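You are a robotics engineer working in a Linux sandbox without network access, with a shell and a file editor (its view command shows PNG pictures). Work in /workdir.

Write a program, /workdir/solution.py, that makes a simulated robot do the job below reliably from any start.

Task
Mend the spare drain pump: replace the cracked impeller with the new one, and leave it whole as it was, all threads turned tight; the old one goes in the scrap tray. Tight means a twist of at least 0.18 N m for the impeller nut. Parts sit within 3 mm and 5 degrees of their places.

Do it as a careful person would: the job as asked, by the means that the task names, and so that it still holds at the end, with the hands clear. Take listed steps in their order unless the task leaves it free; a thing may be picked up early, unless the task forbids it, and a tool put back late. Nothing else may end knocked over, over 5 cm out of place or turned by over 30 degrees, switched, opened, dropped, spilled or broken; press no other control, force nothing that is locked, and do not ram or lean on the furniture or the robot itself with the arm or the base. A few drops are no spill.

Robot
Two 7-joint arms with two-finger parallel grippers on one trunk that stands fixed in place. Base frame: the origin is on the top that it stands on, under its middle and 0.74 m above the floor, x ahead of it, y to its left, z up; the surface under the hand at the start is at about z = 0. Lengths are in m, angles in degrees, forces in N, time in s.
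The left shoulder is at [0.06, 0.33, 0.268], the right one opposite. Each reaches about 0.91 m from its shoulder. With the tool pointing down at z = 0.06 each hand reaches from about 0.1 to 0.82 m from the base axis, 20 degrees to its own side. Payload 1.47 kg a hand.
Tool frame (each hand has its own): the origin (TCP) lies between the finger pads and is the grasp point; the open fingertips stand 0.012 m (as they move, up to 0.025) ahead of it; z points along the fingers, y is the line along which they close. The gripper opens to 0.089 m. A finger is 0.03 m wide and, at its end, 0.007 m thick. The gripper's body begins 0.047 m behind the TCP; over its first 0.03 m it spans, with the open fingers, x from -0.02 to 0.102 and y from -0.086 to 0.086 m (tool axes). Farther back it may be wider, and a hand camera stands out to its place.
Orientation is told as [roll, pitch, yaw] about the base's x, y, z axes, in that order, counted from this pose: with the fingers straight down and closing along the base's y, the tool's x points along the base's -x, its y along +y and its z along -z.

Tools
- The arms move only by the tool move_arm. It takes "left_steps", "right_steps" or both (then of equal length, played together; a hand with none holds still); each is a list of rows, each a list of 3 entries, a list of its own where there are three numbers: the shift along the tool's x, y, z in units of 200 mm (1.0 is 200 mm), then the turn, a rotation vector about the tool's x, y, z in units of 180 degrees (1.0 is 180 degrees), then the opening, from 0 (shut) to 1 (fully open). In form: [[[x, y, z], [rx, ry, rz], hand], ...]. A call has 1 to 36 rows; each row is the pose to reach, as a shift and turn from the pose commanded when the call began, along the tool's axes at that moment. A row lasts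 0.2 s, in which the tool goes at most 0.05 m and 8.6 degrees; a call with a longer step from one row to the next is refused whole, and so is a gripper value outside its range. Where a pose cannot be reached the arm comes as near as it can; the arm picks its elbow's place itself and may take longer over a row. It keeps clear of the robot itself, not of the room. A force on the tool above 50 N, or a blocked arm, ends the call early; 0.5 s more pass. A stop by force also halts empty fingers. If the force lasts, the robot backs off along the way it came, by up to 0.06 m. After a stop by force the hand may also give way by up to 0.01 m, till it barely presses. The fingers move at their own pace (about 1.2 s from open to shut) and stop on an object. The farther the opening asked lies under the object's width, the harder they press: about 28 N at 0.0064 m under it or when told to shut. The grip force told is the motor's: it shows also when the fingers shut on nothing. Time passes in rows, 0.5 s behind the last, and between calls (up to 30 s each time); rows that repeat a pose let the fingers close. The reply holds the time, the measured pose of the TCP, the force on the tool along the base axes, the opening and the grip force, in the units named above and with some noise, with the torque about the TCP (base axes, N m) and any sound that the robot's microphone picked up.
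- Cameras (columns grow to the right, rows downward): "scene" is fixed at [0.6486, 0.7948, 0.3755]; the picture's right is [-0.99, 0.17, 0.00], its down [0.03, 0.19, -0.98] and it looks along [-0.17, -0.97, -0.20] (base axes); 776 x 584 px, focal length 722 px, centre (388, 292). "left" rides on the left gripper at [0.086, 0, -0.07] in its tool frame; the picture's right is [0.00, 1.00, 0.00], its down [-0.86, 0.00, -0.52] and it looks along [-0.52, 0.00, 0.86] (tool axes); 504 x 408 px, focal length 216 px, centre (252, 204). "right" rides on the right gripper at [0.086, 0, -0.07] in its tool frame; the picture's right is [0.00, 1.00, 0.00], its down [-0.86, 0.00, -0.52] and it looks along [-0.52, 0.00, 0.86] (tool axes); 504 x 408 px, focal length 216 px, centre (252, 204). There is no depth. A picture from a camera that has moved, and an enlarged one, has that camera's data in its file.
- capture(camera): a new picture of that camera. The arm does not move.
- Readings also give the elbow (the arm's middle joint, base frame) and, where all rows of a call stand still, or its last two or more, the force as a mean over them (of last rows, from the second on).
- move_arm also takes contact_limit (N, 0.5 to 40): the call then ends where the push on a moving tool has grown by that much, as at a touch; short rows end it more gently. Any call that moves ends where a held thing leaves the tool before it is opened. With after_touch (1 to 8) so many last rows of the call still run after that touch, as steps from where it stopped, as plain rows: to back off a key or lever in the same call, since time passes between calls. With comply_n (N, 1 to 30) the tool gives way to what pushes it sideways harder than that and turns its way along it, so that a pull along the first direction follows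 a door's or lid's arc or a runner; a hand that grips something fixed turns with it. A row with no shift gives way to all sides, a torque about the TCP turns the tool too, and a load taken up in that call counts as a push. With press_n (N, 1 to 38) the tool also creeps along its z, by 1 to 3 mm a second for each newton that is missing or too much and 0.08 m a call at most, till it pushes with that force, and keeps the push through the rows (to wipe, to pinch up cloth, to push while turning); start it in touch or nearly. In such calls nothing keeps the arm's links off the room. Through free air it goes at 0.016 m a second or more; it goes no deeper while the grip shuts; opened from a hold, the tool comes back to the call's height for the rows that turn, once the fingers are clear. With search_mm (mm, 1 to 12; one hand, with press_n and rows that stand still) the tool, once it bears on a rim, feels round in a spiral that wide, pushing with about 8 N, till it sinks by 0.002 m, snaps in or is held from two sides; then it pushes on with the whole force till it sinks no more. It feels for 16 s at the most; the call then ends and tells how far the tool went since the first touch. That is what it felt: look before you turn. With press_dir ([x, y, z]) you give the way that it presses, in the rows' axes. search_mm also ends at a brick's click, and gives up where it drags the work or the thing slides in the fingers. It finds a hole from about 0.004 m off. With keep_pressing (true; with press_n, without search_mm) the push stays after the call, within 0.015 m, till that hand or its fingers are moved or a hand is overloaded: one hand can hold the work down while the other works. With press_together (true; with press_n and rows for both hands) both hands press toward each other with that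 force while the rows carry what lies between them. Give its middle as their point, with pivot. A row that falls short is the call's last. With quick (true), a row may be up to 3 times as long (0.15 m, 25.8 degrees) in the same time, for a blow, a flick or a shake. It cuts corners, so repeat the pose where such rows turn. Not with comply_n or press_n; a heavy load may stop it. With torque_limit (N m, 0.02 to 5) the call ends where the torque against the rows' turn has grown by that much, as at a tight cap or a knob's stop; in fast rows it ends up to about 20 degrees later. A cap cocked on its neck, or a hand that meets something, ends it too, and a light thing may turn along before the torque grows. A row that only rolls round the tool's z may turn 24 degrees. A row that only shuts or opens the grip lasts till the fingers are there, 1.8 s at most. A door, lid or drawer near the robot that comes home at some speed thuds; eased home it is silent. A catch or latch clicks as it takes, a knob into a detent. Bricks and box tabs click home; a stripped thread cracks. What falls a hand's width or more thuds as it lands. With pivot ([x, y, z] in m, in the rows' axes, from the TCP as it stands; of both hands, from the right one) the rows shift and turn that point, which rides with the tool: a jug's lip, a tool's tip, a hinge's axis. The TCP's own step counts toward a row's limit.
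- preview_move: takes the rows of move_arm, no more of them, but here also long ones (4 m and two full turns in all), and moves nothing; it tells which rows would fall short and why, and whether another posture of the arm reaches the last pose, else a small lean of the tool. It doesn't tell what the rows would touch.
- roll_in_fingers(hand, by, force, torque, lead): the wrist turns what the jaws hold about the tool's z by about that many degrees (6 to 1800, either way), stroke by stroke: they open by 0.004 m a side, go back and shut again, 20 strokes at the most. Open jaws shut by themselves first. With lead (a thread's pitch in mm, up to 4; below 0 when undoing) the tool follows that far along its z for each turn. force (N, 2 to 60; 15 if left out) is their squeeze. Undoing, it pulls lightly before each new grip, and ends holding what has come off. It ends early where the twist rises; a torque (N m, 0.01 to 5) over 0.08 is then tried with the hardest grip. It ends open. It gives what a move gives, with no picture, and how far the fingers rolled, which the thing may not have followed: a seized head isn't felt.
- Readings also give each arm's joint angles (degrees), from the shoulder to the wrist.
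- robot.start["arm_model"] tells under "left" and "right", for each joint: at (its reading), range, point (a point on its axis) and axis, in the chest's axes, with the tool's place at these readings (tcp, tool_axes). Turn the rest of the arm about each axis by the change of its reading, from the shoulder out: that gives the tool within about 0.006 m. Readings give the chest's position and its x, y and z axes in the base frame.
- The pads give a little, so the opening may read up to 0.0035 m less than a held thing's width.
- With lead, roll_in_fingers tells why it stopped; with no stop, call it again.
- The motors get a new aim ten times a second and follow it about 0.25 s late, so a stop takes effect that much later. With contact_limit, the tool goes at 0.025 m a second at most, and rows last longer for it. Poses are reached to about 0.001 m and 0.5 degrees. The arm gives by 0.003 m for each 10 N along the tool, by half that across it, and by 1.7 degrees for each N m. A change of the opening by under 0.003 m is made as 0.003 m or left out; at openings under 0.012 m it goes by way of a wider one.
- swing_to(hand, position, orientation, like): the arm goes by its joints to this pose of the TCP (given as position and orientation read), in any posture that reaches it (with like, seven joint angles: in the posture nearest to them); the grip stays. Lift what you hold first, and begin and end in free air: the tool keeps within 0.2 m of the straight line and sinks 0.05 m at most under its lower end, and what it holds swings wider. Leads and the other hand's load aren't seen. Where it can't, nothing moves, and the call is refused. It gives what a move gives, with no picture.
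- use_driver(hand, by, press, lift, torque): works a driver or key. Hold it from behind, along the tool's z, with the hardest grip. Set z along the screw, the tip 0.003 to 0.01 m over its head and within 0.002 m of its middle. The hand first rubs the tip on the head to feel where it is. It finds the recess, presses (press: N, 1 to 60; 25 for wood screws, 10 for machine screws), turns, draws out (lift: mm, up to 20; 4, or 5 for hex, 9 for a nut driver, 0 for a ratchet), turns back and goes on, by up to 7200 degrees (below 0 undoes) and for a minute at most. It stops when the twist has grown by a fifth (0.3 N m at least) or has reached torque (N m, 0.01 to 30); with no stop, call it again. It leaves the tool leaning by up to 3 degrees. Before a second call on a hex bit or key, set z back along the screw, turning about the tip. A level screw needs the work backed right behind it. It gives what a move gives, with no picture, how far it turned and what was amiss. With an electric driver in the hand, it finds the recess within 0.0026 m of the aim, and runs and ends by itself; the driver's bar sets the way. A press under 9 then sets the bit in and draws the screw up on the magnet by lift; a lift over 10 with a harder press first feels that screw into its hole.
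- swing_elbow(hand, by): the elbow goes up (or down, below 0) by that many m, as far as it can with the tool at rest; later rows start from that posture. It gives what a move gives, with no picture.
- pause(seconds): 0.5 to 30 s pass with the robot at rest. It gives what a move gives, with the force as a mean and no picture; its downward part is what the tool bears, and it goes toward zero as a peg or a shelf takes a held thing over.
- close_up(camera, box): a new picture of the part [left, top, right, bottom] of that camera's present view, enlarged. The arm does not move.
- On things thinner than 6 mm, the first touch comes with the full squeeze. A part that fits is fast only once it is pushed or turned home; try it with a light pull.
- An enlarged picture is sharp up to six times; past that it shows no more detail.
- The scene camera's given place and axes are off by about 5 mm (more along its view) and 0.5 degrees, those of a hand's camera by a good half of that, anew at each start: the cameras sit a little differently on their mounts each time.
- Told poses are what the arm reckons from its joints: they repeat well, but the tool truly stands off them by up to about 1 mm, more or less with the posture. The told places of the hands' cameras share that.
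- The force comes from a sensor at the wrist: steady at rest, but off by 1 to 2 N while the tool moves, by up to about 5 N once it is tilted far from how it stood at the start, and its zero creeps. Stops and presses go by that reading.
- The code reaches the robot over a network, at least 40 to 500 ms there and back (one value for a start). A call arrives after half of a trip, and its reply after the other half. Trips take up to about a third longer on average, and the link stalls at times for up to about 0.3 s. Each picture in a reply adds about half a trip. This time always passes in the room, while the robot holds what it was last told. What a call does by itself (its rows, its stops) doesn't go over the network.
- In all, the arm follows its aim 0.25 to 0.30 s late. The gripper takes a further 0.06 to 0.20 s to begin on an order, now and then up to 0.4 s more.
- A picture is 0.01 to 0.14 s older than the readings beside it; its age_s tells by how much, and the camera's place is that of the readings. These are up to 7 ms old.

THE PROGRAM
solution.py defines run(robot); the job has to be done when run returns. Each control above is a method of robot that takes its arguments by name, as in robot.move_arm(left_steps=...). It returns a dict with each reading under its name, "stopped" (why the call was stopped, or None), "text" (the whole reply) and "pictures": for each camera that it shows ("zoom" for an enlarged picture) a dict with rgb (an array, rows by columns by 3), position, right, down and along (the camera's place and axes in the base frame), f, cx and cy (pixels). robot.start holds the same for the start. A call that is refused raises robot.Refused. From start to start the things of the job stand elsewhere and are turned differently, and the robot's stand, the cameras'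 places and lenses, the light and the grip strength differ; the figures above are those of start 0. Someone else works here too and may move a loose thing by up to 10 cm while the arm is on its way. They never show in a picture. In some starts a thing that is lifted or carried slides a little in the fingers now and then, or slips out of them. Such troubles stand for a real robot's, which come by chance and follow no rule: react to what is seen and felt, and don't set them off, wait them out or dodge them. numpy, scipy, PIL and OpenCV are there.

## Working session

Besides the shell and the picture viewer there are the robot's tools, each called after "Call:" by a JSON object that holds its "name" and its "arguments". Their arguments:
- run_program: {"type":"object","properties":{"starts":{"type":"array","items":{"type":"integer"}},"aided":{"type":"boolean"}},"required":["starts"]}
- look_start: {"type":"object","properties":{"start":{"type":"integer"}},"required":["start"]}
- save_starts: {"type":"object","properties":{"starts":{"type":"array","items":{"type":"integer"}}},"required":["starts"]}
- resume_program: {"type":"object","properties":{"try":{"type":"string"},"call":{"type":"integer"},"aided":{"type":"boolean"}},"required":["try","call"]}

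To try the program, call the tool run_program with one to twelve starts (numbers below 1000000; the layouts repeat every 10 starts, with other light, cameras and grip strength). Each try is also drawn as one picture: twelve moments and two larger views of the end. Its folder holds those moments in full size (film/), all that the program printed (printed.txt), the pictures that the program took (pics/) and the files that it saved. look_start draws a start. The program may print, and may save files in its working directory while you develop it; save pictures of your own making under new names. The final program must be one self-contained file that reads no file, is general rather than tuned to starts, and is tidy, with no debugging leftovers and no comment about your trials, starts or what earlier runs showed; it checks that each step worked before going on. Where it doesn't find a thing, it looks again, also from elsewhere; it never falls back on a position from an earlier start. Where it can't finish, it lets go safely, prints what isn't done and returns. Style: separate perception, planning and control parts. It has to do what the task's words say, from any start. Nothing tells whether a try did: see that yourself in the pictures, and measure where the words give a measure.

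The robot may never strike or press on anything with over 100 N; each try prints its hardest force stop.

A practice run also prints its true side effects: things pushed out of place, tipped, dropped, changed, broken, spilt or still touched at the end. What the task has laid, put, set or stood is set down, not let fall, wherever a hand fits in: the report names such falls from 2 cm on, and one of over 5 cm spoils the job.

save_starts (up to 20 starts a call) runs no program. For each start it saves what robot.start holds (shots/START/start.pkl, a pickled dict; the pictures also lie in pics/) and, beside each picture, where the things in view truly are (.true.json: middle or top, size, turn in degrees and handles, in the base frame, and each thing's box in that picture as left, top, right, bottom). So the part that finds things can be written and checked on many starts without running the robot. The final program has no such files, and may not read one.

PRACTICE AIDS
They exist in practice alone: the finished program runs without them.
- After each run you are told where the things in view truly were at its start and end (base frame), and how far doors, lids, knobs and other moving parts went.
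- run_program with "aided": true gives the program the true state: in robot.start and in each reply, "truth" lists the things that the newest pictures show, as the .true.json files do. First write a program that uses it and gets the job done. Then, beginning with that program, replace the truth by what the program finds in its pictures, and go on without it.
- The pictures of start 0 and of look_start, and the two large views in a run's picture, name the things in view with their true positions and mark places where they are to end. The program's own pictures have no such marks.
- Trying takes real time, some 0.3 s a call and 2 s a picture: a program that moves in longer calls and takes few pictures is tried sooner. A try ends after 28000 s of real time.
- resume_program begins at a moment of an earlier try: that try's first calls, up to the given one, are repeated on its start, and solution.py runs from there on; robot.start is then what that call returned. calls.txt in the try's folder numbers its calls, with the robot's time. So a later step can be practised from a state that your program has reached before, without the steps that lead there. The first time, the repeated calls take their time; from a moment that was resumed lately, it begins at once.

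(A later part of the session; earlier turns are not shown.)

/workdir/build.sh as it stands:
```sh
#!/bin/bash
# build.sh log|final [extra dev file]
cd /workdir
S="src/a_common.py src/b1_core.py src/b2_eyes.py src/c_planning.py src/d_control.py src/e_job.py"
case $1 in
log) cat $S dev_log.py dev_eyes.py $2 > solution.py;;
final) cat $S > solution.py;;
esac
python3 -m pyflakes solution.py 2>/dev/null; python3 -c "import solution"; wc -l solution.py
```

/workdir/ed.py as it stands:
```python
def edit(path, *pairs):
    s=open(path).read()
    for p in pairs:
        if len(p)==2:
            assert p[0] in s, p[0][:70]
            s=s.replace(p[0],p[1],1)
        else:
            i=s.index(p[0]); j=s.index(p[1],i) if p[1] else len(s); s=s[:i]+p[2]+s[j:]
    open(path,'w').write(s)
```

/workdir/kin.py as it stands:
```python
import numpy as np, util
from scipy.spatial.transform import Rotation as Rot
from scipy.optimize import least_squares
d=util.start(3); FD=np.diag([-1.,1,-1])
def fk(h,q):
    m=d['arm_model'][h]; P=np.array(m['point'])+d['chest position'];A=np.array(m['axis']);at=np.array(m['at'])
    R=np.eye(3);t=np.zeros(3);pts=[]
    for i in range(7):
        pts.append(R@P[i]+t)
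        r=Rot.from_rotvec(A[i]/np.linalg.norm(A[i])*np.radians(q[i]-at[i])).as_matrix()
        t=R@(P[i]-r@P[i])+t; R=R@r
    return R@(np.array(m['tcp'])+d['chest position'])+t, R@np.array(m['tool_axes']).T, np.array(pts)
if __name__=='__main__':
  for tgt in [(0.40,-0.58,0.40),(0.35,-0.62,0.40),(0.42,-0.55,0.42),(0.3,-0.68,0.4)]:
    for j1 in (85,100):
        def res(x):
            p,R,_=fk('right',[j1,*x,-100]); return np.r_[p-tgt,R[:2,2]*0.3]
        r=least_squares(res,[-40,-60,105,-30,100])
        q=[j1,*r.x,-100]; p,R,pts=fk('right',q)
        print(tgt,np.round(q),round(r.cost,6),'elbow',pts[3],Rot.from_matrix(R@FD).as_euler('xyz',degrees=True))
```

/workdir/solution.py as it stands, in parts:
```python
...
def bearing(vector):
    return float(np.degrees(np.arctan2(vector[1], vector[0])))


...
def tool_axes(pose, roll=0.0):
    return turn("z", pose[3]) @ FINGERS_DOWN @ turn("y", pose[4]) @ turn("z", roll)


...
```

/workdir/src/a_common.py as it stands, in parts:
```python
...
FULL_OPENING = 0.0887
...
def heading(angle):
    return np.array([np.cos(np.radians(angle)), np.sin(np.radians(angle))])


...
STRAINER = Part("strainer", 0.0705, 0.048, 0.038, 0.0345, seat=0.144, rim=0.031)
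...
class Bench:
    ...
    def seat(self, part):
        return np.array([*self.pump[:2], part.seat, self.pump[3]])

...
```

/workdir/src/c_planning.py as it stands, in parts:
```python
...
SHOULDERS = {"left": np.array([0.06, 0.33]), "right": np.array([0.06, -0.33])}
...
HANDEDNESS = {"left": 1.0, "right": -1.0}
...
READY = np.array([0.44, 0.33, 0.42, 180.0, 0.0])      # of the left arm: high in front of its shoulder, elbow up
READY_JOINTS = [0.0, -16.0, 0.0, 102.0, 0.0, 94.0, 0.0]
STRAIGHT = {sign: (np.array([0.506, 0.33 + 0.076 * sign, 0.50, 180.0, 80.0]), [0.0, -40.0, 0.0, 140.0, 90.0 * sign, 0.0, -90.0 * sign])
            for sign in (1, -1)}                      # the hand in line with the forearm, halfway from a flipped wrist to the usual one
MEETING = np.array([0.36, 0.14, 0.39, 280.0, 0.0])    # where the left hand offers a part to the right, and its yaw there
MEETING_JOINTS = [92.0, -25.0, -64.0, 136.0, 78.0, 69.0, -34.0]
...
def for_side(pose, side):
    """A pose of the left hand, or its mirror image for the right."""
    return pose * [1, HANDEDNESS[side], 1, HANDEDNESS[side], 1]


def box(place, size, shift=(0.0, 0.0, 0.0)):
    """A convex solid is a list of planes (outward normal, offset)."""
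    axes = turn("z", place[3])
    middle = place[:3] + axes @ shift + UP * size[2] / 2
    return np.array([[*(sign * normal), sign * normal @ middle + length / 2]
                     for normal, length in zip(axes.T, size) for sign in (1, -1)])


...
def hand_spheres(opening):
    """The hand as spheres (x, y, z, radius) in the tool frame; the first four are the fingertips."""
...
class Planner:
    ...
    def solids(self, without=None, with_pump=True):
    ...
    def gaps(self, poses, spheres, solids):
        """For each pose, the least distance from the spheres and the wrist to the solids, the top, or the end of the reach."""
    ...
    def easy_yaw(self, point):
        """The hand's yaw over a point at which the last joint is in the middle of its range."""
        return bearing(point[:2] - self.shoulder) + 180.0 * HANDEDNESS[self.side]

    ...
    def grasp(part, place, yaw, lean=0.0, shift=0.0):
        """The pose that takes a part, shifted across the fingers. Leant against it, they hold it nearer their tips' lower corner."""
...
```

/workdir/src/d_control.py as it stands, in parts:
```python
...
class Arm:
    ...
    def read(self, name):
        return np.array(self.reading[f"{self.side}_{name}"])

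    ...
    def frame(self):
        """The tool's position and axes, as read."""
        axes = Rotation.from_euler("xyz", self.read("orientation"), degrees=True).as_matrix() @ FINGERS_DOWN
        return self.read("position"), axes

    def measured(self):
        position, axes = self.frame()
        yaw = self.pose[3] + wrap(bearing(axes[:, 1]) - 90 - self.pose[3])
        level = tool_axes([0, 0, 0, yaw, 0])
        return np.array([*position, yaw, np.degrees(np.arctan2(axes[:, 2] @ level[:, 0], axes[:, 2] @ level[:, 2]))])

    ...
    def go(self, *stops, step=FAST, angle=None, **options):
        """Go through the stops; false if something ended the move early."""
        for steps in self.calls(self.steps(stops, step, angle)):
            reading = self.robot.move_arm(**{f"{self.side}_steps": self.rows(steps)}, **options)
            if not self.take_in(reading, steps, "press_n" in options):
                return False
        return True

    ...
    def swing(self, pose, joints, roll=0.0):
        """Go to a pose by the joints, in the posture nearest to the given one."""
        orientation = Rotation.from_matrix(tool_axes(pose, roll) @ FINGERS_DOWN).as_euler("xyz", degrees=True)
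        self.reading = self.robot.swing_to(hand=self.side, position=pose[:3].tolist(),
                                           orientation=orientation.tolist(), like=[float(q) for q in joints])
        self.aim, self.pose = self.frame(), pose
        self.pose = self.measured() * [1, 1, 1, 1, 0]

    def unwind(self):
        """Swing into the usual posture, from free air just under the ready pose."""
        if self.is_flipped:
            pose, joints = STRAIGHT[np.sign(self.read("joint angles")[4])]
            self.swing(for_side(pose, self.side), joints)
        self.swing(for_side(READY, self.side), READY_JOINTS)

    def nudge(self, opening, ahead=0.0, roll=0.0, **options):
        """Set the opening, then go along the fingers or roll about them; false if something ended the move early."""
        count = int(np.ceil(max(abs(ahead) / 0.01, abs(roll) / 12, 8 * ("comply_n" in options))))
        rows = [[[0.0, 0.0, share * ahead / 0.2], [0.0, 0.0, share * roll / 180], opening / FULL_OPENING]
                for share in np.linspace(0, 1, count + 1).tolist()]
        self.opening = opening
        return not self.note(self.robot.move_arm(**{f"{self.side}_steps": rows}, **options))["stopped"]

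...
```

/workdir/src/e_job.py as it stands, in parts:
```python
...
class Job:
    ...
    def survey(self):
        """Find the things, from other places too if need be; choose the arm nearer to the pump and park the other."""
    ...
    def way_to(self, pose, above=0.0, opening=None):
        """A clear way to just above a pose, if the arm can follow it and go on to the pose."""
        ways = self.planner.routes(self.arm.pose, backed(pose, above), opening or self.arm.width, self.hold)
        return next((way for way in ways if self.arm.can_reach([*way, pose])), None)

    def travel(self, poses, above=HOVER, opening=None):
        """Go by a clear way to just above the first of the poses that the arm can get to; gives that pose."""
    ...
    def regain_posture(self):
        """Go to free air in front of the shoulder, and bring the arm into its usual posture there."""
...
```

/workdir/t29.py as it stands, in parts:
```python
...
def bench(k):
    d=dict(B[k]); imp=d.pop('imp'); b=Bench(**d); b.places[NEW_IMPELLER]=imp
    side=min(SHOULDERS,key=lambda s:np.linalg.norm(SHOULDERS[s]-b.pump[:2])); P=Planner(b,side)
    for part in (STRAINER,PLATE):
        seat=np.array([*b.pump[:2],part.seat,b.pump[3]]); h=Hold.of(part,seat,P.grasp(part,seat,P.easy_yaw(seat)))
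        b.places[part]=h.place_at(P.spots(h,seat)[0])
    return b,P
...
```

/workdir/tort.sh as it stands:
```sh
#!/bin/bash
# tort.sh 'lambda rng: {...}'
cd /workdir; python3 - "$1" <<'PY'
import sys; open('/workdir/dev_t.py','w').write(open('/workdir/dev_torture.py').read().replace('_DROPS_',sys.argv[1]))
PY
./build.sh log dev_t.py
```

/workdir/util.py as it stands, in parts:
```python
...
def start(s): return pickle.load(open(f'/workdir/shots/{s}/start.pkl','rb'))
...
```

Call:
{"name": "resume_program", "arguments": {"try": "055_start77777", "call": 261}}

```text
start 77777: the program ran to its end; ended at 467 s after 17 calls; force stops 0; side effects: pm nut is still touched; picture: runs/056_start77777/film.png
truly, at the start (base frame, m): new impeller middle [0.071, -0.195, 0.012], turned -12.0 degrees; inlet plate middle [0.126, 0.08, 0.155], turned -90.0 degrees; pump strainer middle [0.13, 0.08, 0.168], turned -90.0 degrees; scrap tray inside top [0.205, -0.183, 0.004], turned -87.0 degrees; drain pump leaflet middle [0.438, -0.146, 0.133], turned -80.0 degrees
truly, at the end (base frame, m): new impeller middle [0.13, 0.081, 0.137], turned -90.0 degrees; inlet plate middle [0.481, 0.191, 0.013], turned 6.0 degrees; impeller nut middle [0.443, 0.33, 0.398], turned -80.0 degrees; pump strainer middle [0.317, 0.257, 0.024], turned -32.0 degrees; cracked impeller middle [0.205, -0.183, 0.016], turned -60.0 degrees
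  !! no 0 [0, -40, 0, 140, -90, 0, 90] it found no way there; nothing moved
 1 !! ok 1 [0, -40, 0, 140, -110, -15, 110] [0.8, -39.9, -0.4, 139.6, -112.0, -14.6, 111.9] 0.0255
 2 !! ok 2 [0, -40, 0, 140, -130, -25, 130] [-3.5, -40.2, 1.8, 140.7, -125.9, -26.4, 126.2] 0.0255
 3 !! ok 3 [0, -30, 0, 130, -150, -40, 150] [-4.8, -30.2, 2.6, 130.6, -146.2, -41.1, 145.8] 0.0255
 4 !! ok 4 [30, 0, -40, 120, -150, -50, 150] [22.3, 0.0, -32.4, 120.1, -149.9, -49.9, 149.8] 0.0255
 5 !! ok 3 [0, -30, 0, 130, -150, -40, 150] [-4.9, -30.0, 2.7, 130.3, -146.5, -41.4, 146.7] 0.0255
 6 !! ok 2 [0, -40, 0, 140, -130, -25, 130] [1.5, -40.0, -0.6, 139.7, -132.3, -24.2, 132.3] 0.0255
 7 !! ok 1 [0, -40, 0, 140, -110, -15, 110] [0.8, -39.8, 0.0, 139.0, -113.9, -14.4, 114.0] 0.0255
 8 !! ok 0 [0, -40, 0, 140, -90, 0, 90] [0.3, -39.9, -0.3, 140.2, -88.9, 0.0, 88.9] 0.0255
 9 !! ok 5 [0, -30, 0, 135, -90, -20, 90] [1.0, -30.0, -0.8, 135.3, -89.1, -19.6, 88.7] 0.0255
 9 !! no 6 [0, -30, 0, 135, -60, 20, 60] it found no way there; nothing moved
 9 !! no 7 [0, -25, 0, 120, -30, 55, 30] it found no way there; nothing moved
 9 !! no 8 [0, -16, 0, 102, 0, 94, 0] it found no way there; nothing moved
 10 !! ok 0 [0, -40, 0, 140, -90, 0, 90] [0.1, -40.0, -0.1, 140.0, -90.3, 0.1, 90.1] 0.0255
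 11 !! ok 8 [0, -16, 0, 102, 0, 94, 0] [0.3, -16.1, -0.3, 102.2, 0.1, 93.8, 0.0] 0.0255
 11 !! no 5 [0, -30, 0, 135, -90, -20, 90] it found no way there; nothing moved
 12 !! ok 8 [0, -16, 0, 102, 0, 94, 0] [0.3, -16.2, -0.3, 102.3, 0.0, 93.6, 0.1] 0.0255
```

```bash
cd /workdir; python3 - <<'EOF'
from kin import *
import solution as S
np.set_printoptions(precision=3,suppress=True,linewidth=200)
for base in ([0,-40,0,140,115,-18],[0,-40,0,140,-115,-18],[0,-30,0,130,150,-40]):
    def f(x):
        p,R,_=fk('left',[*base,x[0]]); return [R[2,1]]
    q7=least_squares(f,[-base[4]]).x[0]
    p,R,_=fk('left',[*base,q7]); yaw=S.bearing(R[:,1])-90; L=S.tool_axes([0,0,0,yaw,0]); lean=np.degrees(np.arctan2(R[:,2]@L[:,0],R[:,2]@L[:,2]))
    print(base,round(q7,1),p,round(yaw%360,1),round(lean,1))
EOF
```

```text
[0, -40, 0, 140, 115, -18] -111.0 [0.46  0.465 0.444] 197.0 72.9
[0, -40, 0, 140, -115, -18] 111.0 [0.46  0.195 0.444] 163.0 72.9
[0, -30, 0, 130, 150, -40] -137.7 [0.415 0.438 0.355] 206.0 47.1
```

```bash
cd /workdir; python3 - <<'EOF'
from ed import edit
edit("src/c_planning.py",
("STRAIGHT = {", "MEETING = np.array(", ""),
("def box(place", '''def straightening(sign):
    """The left arm's poses and joints by which a wrist that has flipped to this side comes into line with the forearm."""
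    return [(np.array([0.460, 0.33 + 0.135 * sign, 0.444, 180.0 + 17.0 * sign, 73.0]), [0, -40, 0, 140, 115 * sign, -18, -111 * sign]),
            (np.array([0.506, 0.33 + 0.076 * sign, 0.500, 180.0, 80.0]), [0, -40, 0, 140, 90 * sign, 0, -90 * sign])]


def box(place'''))
edit("src/d_control.py",
("    def unwind(self", "    def nudge(self", '''    def unwind(self):
        """Swing into the usual posture, from free air just under the ready pose."""
        stages = straightening(np.sign(self.read("joint angles")[4])) if self.is_flipped else []
        for pose, joints in [*stages, (READY, READY_JOINTS)]:
            self.swing(for_side(pose, self.side), joints)

'''))
EOF
cat > dev_t.py <<'EOF'


def _plain_run(robot):
    job = Job(robot); job.survey()
    arm, side = job.arm, job.arm.side
    rng = np.random.default_rng(int(robot.start['pictures']['scene']['rgb'].sum()))
    q = lambda: arm.read("joint angles").round()
    job.regain_posture(); print("!! ready", q())
    for n in range(8):
        sign = (1, -1)[n % 2]
        try:
            for pose, joints in straightening(sign)[::-1]:
                arm.swing(for_side(pose, side), joints)
            deep = for_side(np.array([0.415, 0.33 + 0.108 * sign, 0.355, 180 + 26.0 * sign, 47.0]), side)
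            arm.swing(deep, [0, -30, 0, 130, 150 * sign, -40, -138 * sign])
        except robot.Refused as e:
            print("!! could not flip", n, sign, q()); arm.pose = arm.measured(); job.regain_posture(); continue
        arm.pose = arm.measured()
        for _ in range(12):
            xy = SHOULDERS[side] + rng.uniform(0.3, 0.6) * heading(HANDEDNESS[side] * rng.uniform(-35, 15))
            goal = np.array([*xy, rng.uniform(0.09, 0.2), job.planner.easy_yaw(xy) + HANDEDNESS[side] * sign * rng.uniform(10, 250), rng.choice([0, 0, 20, 45])])
            if job.planner.gaps([goal], hand_spheres(FULL_OPENING), job.planner.solids())[0] < 0.03: continue
            way = job.way_to(goal)
            if way: arm.go(*way); break
        print("!! flipped", n, arm.pose.round(2), q())
        for k in range(3):
            try:
                job.travel([job.planner.grasp(STRAINER, job.bench.seat(STRAINER), job.planner.easy_yaw(job.bench.pump))], 0.08)
                print("!!    at the pump", k, q()); break
            except Trouble as e:
                print("!!    trouble", e, q())
        job.regain_posture()
EOF
./build.sh log dev_t.py
```

```text
2069 solution.py
```

Call:
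{"name": "run_program", "arguments": {"starts": [0,5,7,10], "aided": true}}

```text
start 0: the program ran to its end; ended at 303 s after 186 calls; force stops 0; side effects: none; picture: runs/057_start0/film.png
truly, at the start (base frame, m): new impeller middle [0.531, 0.046, 0.012], turned -113.0 degrees; inlet plate middle [0.424, -0.13, 0.155], turned 90.0 degrees; pump strainer middle [0.42, -0.13, 0.168], turned 90.0 degrees; scrap tray inside top [0.374, 0.104, 0.004], turned 99.0 degrees; drain pump leaflet middle [0.177, 0.009, 0.133], turned 90.0 degrees; scrap tray middle [0.374, 0.104, 0.014], turned 99.0 degrees
truly, at the end (base frame, m): new impeller middle [0.531, 0.046, 0.012], turned -113.0 degrees; inlet plate middle [0.424, -0.13, 0.155], turned 90.0 degrees; pump strainer middle [0.42, -0.13, 0.168], turned 90.0 degrees; scrap tray inside top [0.374, 0.104, 0.004], turned 99.0 degrees
 18 !! ready [  1. -16.  -1. 102.  -0.  94.   0.]
 23 !! flipped 0 [   0.5    -0.34    0.18 -263.77   20.  ] [  4.  26.  12.  95. 152. -66. -69.]
 30 !!    at the pump 0 [ 13. -14.  14. 122.   3.  71.  -3.]
 50 !! flipped 1 [   0.4    -0.36    0.2  -105.85    0.  ] [-115.  -32.   88.  118. -145.  -67.   64.]
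 57 !!    at the pump 0 [ 14. -13.  14. 122.   3.  71.  -2.]
 65 !! flipped 2 [   0.41   -0.35    0.13 -360.39    0.  ] [-38.  16.  41. 118. 166. -50.  11.]
 72 !!    at the pump 0 [ 13. -13.  15. 122.   3.  72.  -3.]
 80 !! flipped 3 [ 0.37 -0.37  0.18 -5.71  0.  ] [  70.   21.  -92.  124. -156.  -59.  -29.]
 87 !!    at the pump 0 [ 13. -13.  14. 121.   3.  72.  -3.]
 113 !! flipped 4 [   0.5    -0.3     0.19 -194.89    0.  ] [ -26.   30.   44.   90.  158.  -68. -143.]
 120 !!    at the pump 0 [ 12. -13.  15. 122.   3.  71.  -3.]
 134 !! flipped 5 [   0.37   -0.27    0.19 -107.45    0.  ] [ -91.   -8.   96.  122. -171.  -58.  107.]
 141 !!    at the pump 0 [ 14. -13.  14. 121.   3.  72.  -3.]
 155 !! flipped 6 [   0.46   -0.32    0.2  -245.21    0.  ] [  -9.   18.   14.  100.  175.  -63. -109.]
 162 !!    at the pump 0 [ 12. -14.  15. 122.   4.  71.  -3.]
 176 !! flipped 7 [   0.66   -0.31    0.17 -135.99   45.  ] [ -13.   37.   -6.   90. -117.  -49.   76.]
 183 !!    at the pump 0 [ 13. -13.  14. 122.   3.  72.  -3.]

start 5: the program ran to its end; ended at 252 s after 204 calls; force stops 0; side effects: none; picture: runs/057_start5/film.png
truly, at the start (base frame, m): new impeller middle [0.0, -0.17, 0.012], turned 152.0 degrees; inlet plate middle [0.126, 0.08, 0.155], turned -90.0 degrees; pump strainer middle [0.13, 0.08, 0.168], turned -90.0 degrees; scrap tray inside top [0.191, -0.151, 0.004], turned -102.0 degrees; drain pump leaflet middle [0.424, -0.006, 0.133], turned -83.0 degrees
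truly, at the end (base frame, m): new impeller middle [0.0, -0.17, 0.012], turned 152.0 degrees; inlet plate middle [0.126, 0.08, 0.155], turned -90.0 degrees; pump strainer middle [0.13, 0.08, 0.168], turned -90.0 degrees; scrap tray inside top [0.191, -0.151, 0.004], turned -102.0 degrees
 18 !! ready [  0. -16.   0. 102.   0.  94.  -0.]
 35 !! flipped 0 [  0.49   0.41   0.11 240.96  20.  ] [  4.  22.  -1. 110. 153. -42. -97.]
 43 !!    at the pump 0 [ 56. -46.  12. 144.   9.  81. -10.]
 51 !! flipped 1 [0.37 0.38 0.14 1.14 0.  ] [  60.   23.  -84.  129. -152.  -53.  -40.]
 59 !!    at the pump 0 [ 56. -45.  13. 144.   9.  81. -10.]
 77 !! flipped 2 [  0.41   0.44   0.36 206.    47.  ] [   4.  -30.   -2.  131.  146.  -41. -134.]
 85 !!    at the pump 0 [ 57. -46.  12. 144.   9.  81. -10.]
 88 !! could not flip 3 -1 [  0. -17.  -0. 102.  -0.  94.   0.]
 114 !! flipped 4 [  0.38   0.27   0.18 296.46   0.  ] [-63.  21.  87. 122. 156. -59. -27.]
 122 !!    at the pump 0 [ 56. -46.  13. 144.   9.  81. -10.]
 136 !! flipped 5 [ 0.4   0.32  0.15 28.2   0.  ] [  50.   16.  -56.  119. -164.  -53.   14.]
 144 !!    at the pump 0 [ 56. -46.  13. 145.   9.  80. -10.]
 170 !! flipped 6 [  0.35   0.25   0.2  297.87   0.  ] [110. -20. -80. 124. 158. -62. -20.]
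 178 !!    at the pump 0 [ 57. -45.  12. 144.   9.  81. -10.]
 192 !! flipped 7 [  0.55   0.43   0.17 135.08  45.  ] [ -16.   30.  -26.  106. -112.  -64.   54.]
 200 !!    at the pump 0 [ 57. -46.  12. 145.   9.  80. -10.]

start 7: the program ran to its end; ended at 285 s after 188 calls; force stops 0; side effects: none; picture: runs/057_start7/film.png
truly, at the start (base frame, m): new impeller middle [0.071, -0.195, 0.012], turned -12.0 degrees; inlet plate middle [0.126, 0.08, 0.155], turned -90.0 degrees; pump strainer middle [0.13, 0.08, 0.168], turned -90.0 degrees; scrap tray inside top [0.205, -0.183, 0.004], turned -87.0 degrees; drain pump leaflet middle [0.438, -0.146, 0.133], turned -80.0 degrees; scrap tray middle [0.205, -0.183, 0.014], turned -87.0 degrees
truly, at the end (base frame, m): new impeller middle [0.071, -0.195, 0.012], turned -12.0 degrees; inlet plate middle [0.126, 0.08, 0.155], turned -90.0 degrees; pump strainer middle [0.13, 0.08, 0.168], turned -90.0 degrees; scrap tray inside top [0.205, -0.183, 0.004], turned -87.0 degrees
 18 !! ready [ -0. -16.   0. 102.   0.  94.  -0.]
 23 !! flipped 0 [  0.5    0.35   0.16 211.33  20.  ] [  13.   12.   -6.  113.  163.  -40. -130.]
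 31 !!    at the pump 0 [ 56. -46.  13. 144.   9.  80. -10.]
 45 !! flipped 1 [ 0.44  0.35  0.13 89.84  0.  ] [  13.   20.  -20.  110. -171.  -52.   78.]
 53 !!    at the pump 0 [ 57. -45.  12. 144.   9.  81. -10.]
 85 !! flipped 2 [  0.36   0.17   0.19 249.41   0.  ] [-26.  12.  60. 116. 168. -59. -71.]
 93 !!    at the pump 0 [ 56. -46.  13. 144.   9.  81. -11.]
 101 !! flipped 3 [ 0.38  0.27  0.13 83.73 45.  ] [   4.   28.  -31.  126. -126.  -73.   20.]
 109 !!    at the pump 0 [ 56. -46.  13. 144.   9.  81. -10.]
 117 !! flipped 4 [  0.37   0.17   0.18 343.83   0.  ] [-12.  12.  45. 114. 170. -58.  22.]
 125 !!    at the pump 0 [ 56. -46.  13. 145.   9.  81. -10.]
 139 !! flipped 5 [  0.6    0.39   0.19 148.46  45.  ] [ -17.   24.  -14.  108. -110.  -46.   70.]
 147 !!    at the pump 0 [ 56. -45.  13. 144.   9.  80. -10.]
 155 !! flipped 6 [  0.47   0.44   0.35 303.68  12.9 ] [  1.  27. -16.  63. 175. -95. -71.]
 163 !!    at the pump 0 [ 56. -45.  13. 144.   9.  81. -10.]
 177 !! flipped 7 [  0.55   0.36   0.2  152.22  20.  ] [  -8.   20.   -4.   95. -162.  -51.  131.]
 185 !!    at the pump 0 [ 56. -46.  13. 144.   9.  80. -10.]

start 10: the program ran to its end; ended at 231 s after 163 calls; force stops 0; side effects: none; picture: runs/057_start10/film.png
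truly, at the start (base frame, m): new impeller middle [0.531, 0.046, 0.012], turned -113.0 degrees; inlet plate middle [0.424, -0.13, 0.155], turned 90.0 degrees; pump strainer middle [0.42, -0.13, 0.168], turned 90.0 degrees; scrap tray inside top [0.374, 0.104, 0.004], turned 99.0 degrees; drain pump leaflet middle [0.177, 0.009, 0.133], turned 90.0 degrees; scrap tray middle [0.374, 0.104, 0.014], turned 99.0 degrees
truly, at the end (base frame, m): new impeller middle [0.531, 0.046, 0.012], turned -113.0 degrees; inlet plate middle [0.424, -0.13, 0.155], turned 90.0 degrees; pump strainer middle [0.42, -0.13, 0.168], turned 90.0 degrees; scrap tray inside top [0.374, 0.104, 0.004], turned 99.0 degrees; small green t-shirt middle [0.374, 0.634, 0.002], its own corners (two of the hem, then the upper outer ends) [[0.624, 0.497, 0.002], [0.584, 0.828, 0.002], [0.229, 0.871, 0.003], [0.291, 0.37, 0.003]], the middle of its top edge [0.173, 0.609, 0.002], 100% lying open
 18 !! ready [  0. -16.  -0. 102.   0.  94.   0.]
 23 !! flipped 0 [   0.42   -0.34    0.1  -313.64    0.  ] [-31.  19.  36. 119. 164. -46. -32.]
 30 !!    at the pump 0 [ 13. -13.  14. 122.   4.  71.  -3.]
 44 !! flipped 1 [   0.46   -0.32    0.14 -155.84   45.  ] [ 14.  -1. -44. 159. -78. -34.  32.]
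 46 !!    at the pump 0 [ 83. -20. -47. 121. -15.  74.  13.]
 60 !! flipped 2 [   0.51   -0.39    0.09 -217.36   20.  ] [   6.   21.   -5.  113.  160.  -32. -126.]
 67 !!    at the pump 0 [ 12. -13.  16. 121.   4.  72.  -3.]
 75 !! flipped 3 [   0.38   -0.4     0.12 -146.37    0.  ] [-127.  -33.   97.  127. -139.  -56.   92.]
 82 !!    at the pump 0 [ 14. -13.  14. 121.   3.  72.  -2.]
 90 !! flipped 4 [   0.46   -0.29    0.13 -226.28    0.  ] [ -12.   24.   23.  104.  169.  -54. -118.]
 97 !!    at the pump 0 [ 13. -13.  15. 122.   3.  72.  -3.]
 105 !! flipped 5 [   0.46   -0.42    0.15 -144.11   20.  ] [ -17.   13.  -10.  116. -152.  -46.   98.]
 112 !!    at the pump 0 [ 14. -13.  14. 122.   3.  71.  -3.]
 132 !! flipped 6 [   0.49   -0.43    0.12 -250.91    0.  ] [ -34.   32.   29.   95.  163.  -58. -108.]
 139 !!    at the pump 0 [ 12. -13.  16. 122.   4.  71.  -3.]
 153 !! flipped 7 [   0.58   -0.43    0.12 -114.01   45.  ] [ -48.   54.   28.   73. -155.  -63.   71.]
 160 !!    at the pump 0 [ 13. -13.  14. 121.   4.  72.  -3.]
```

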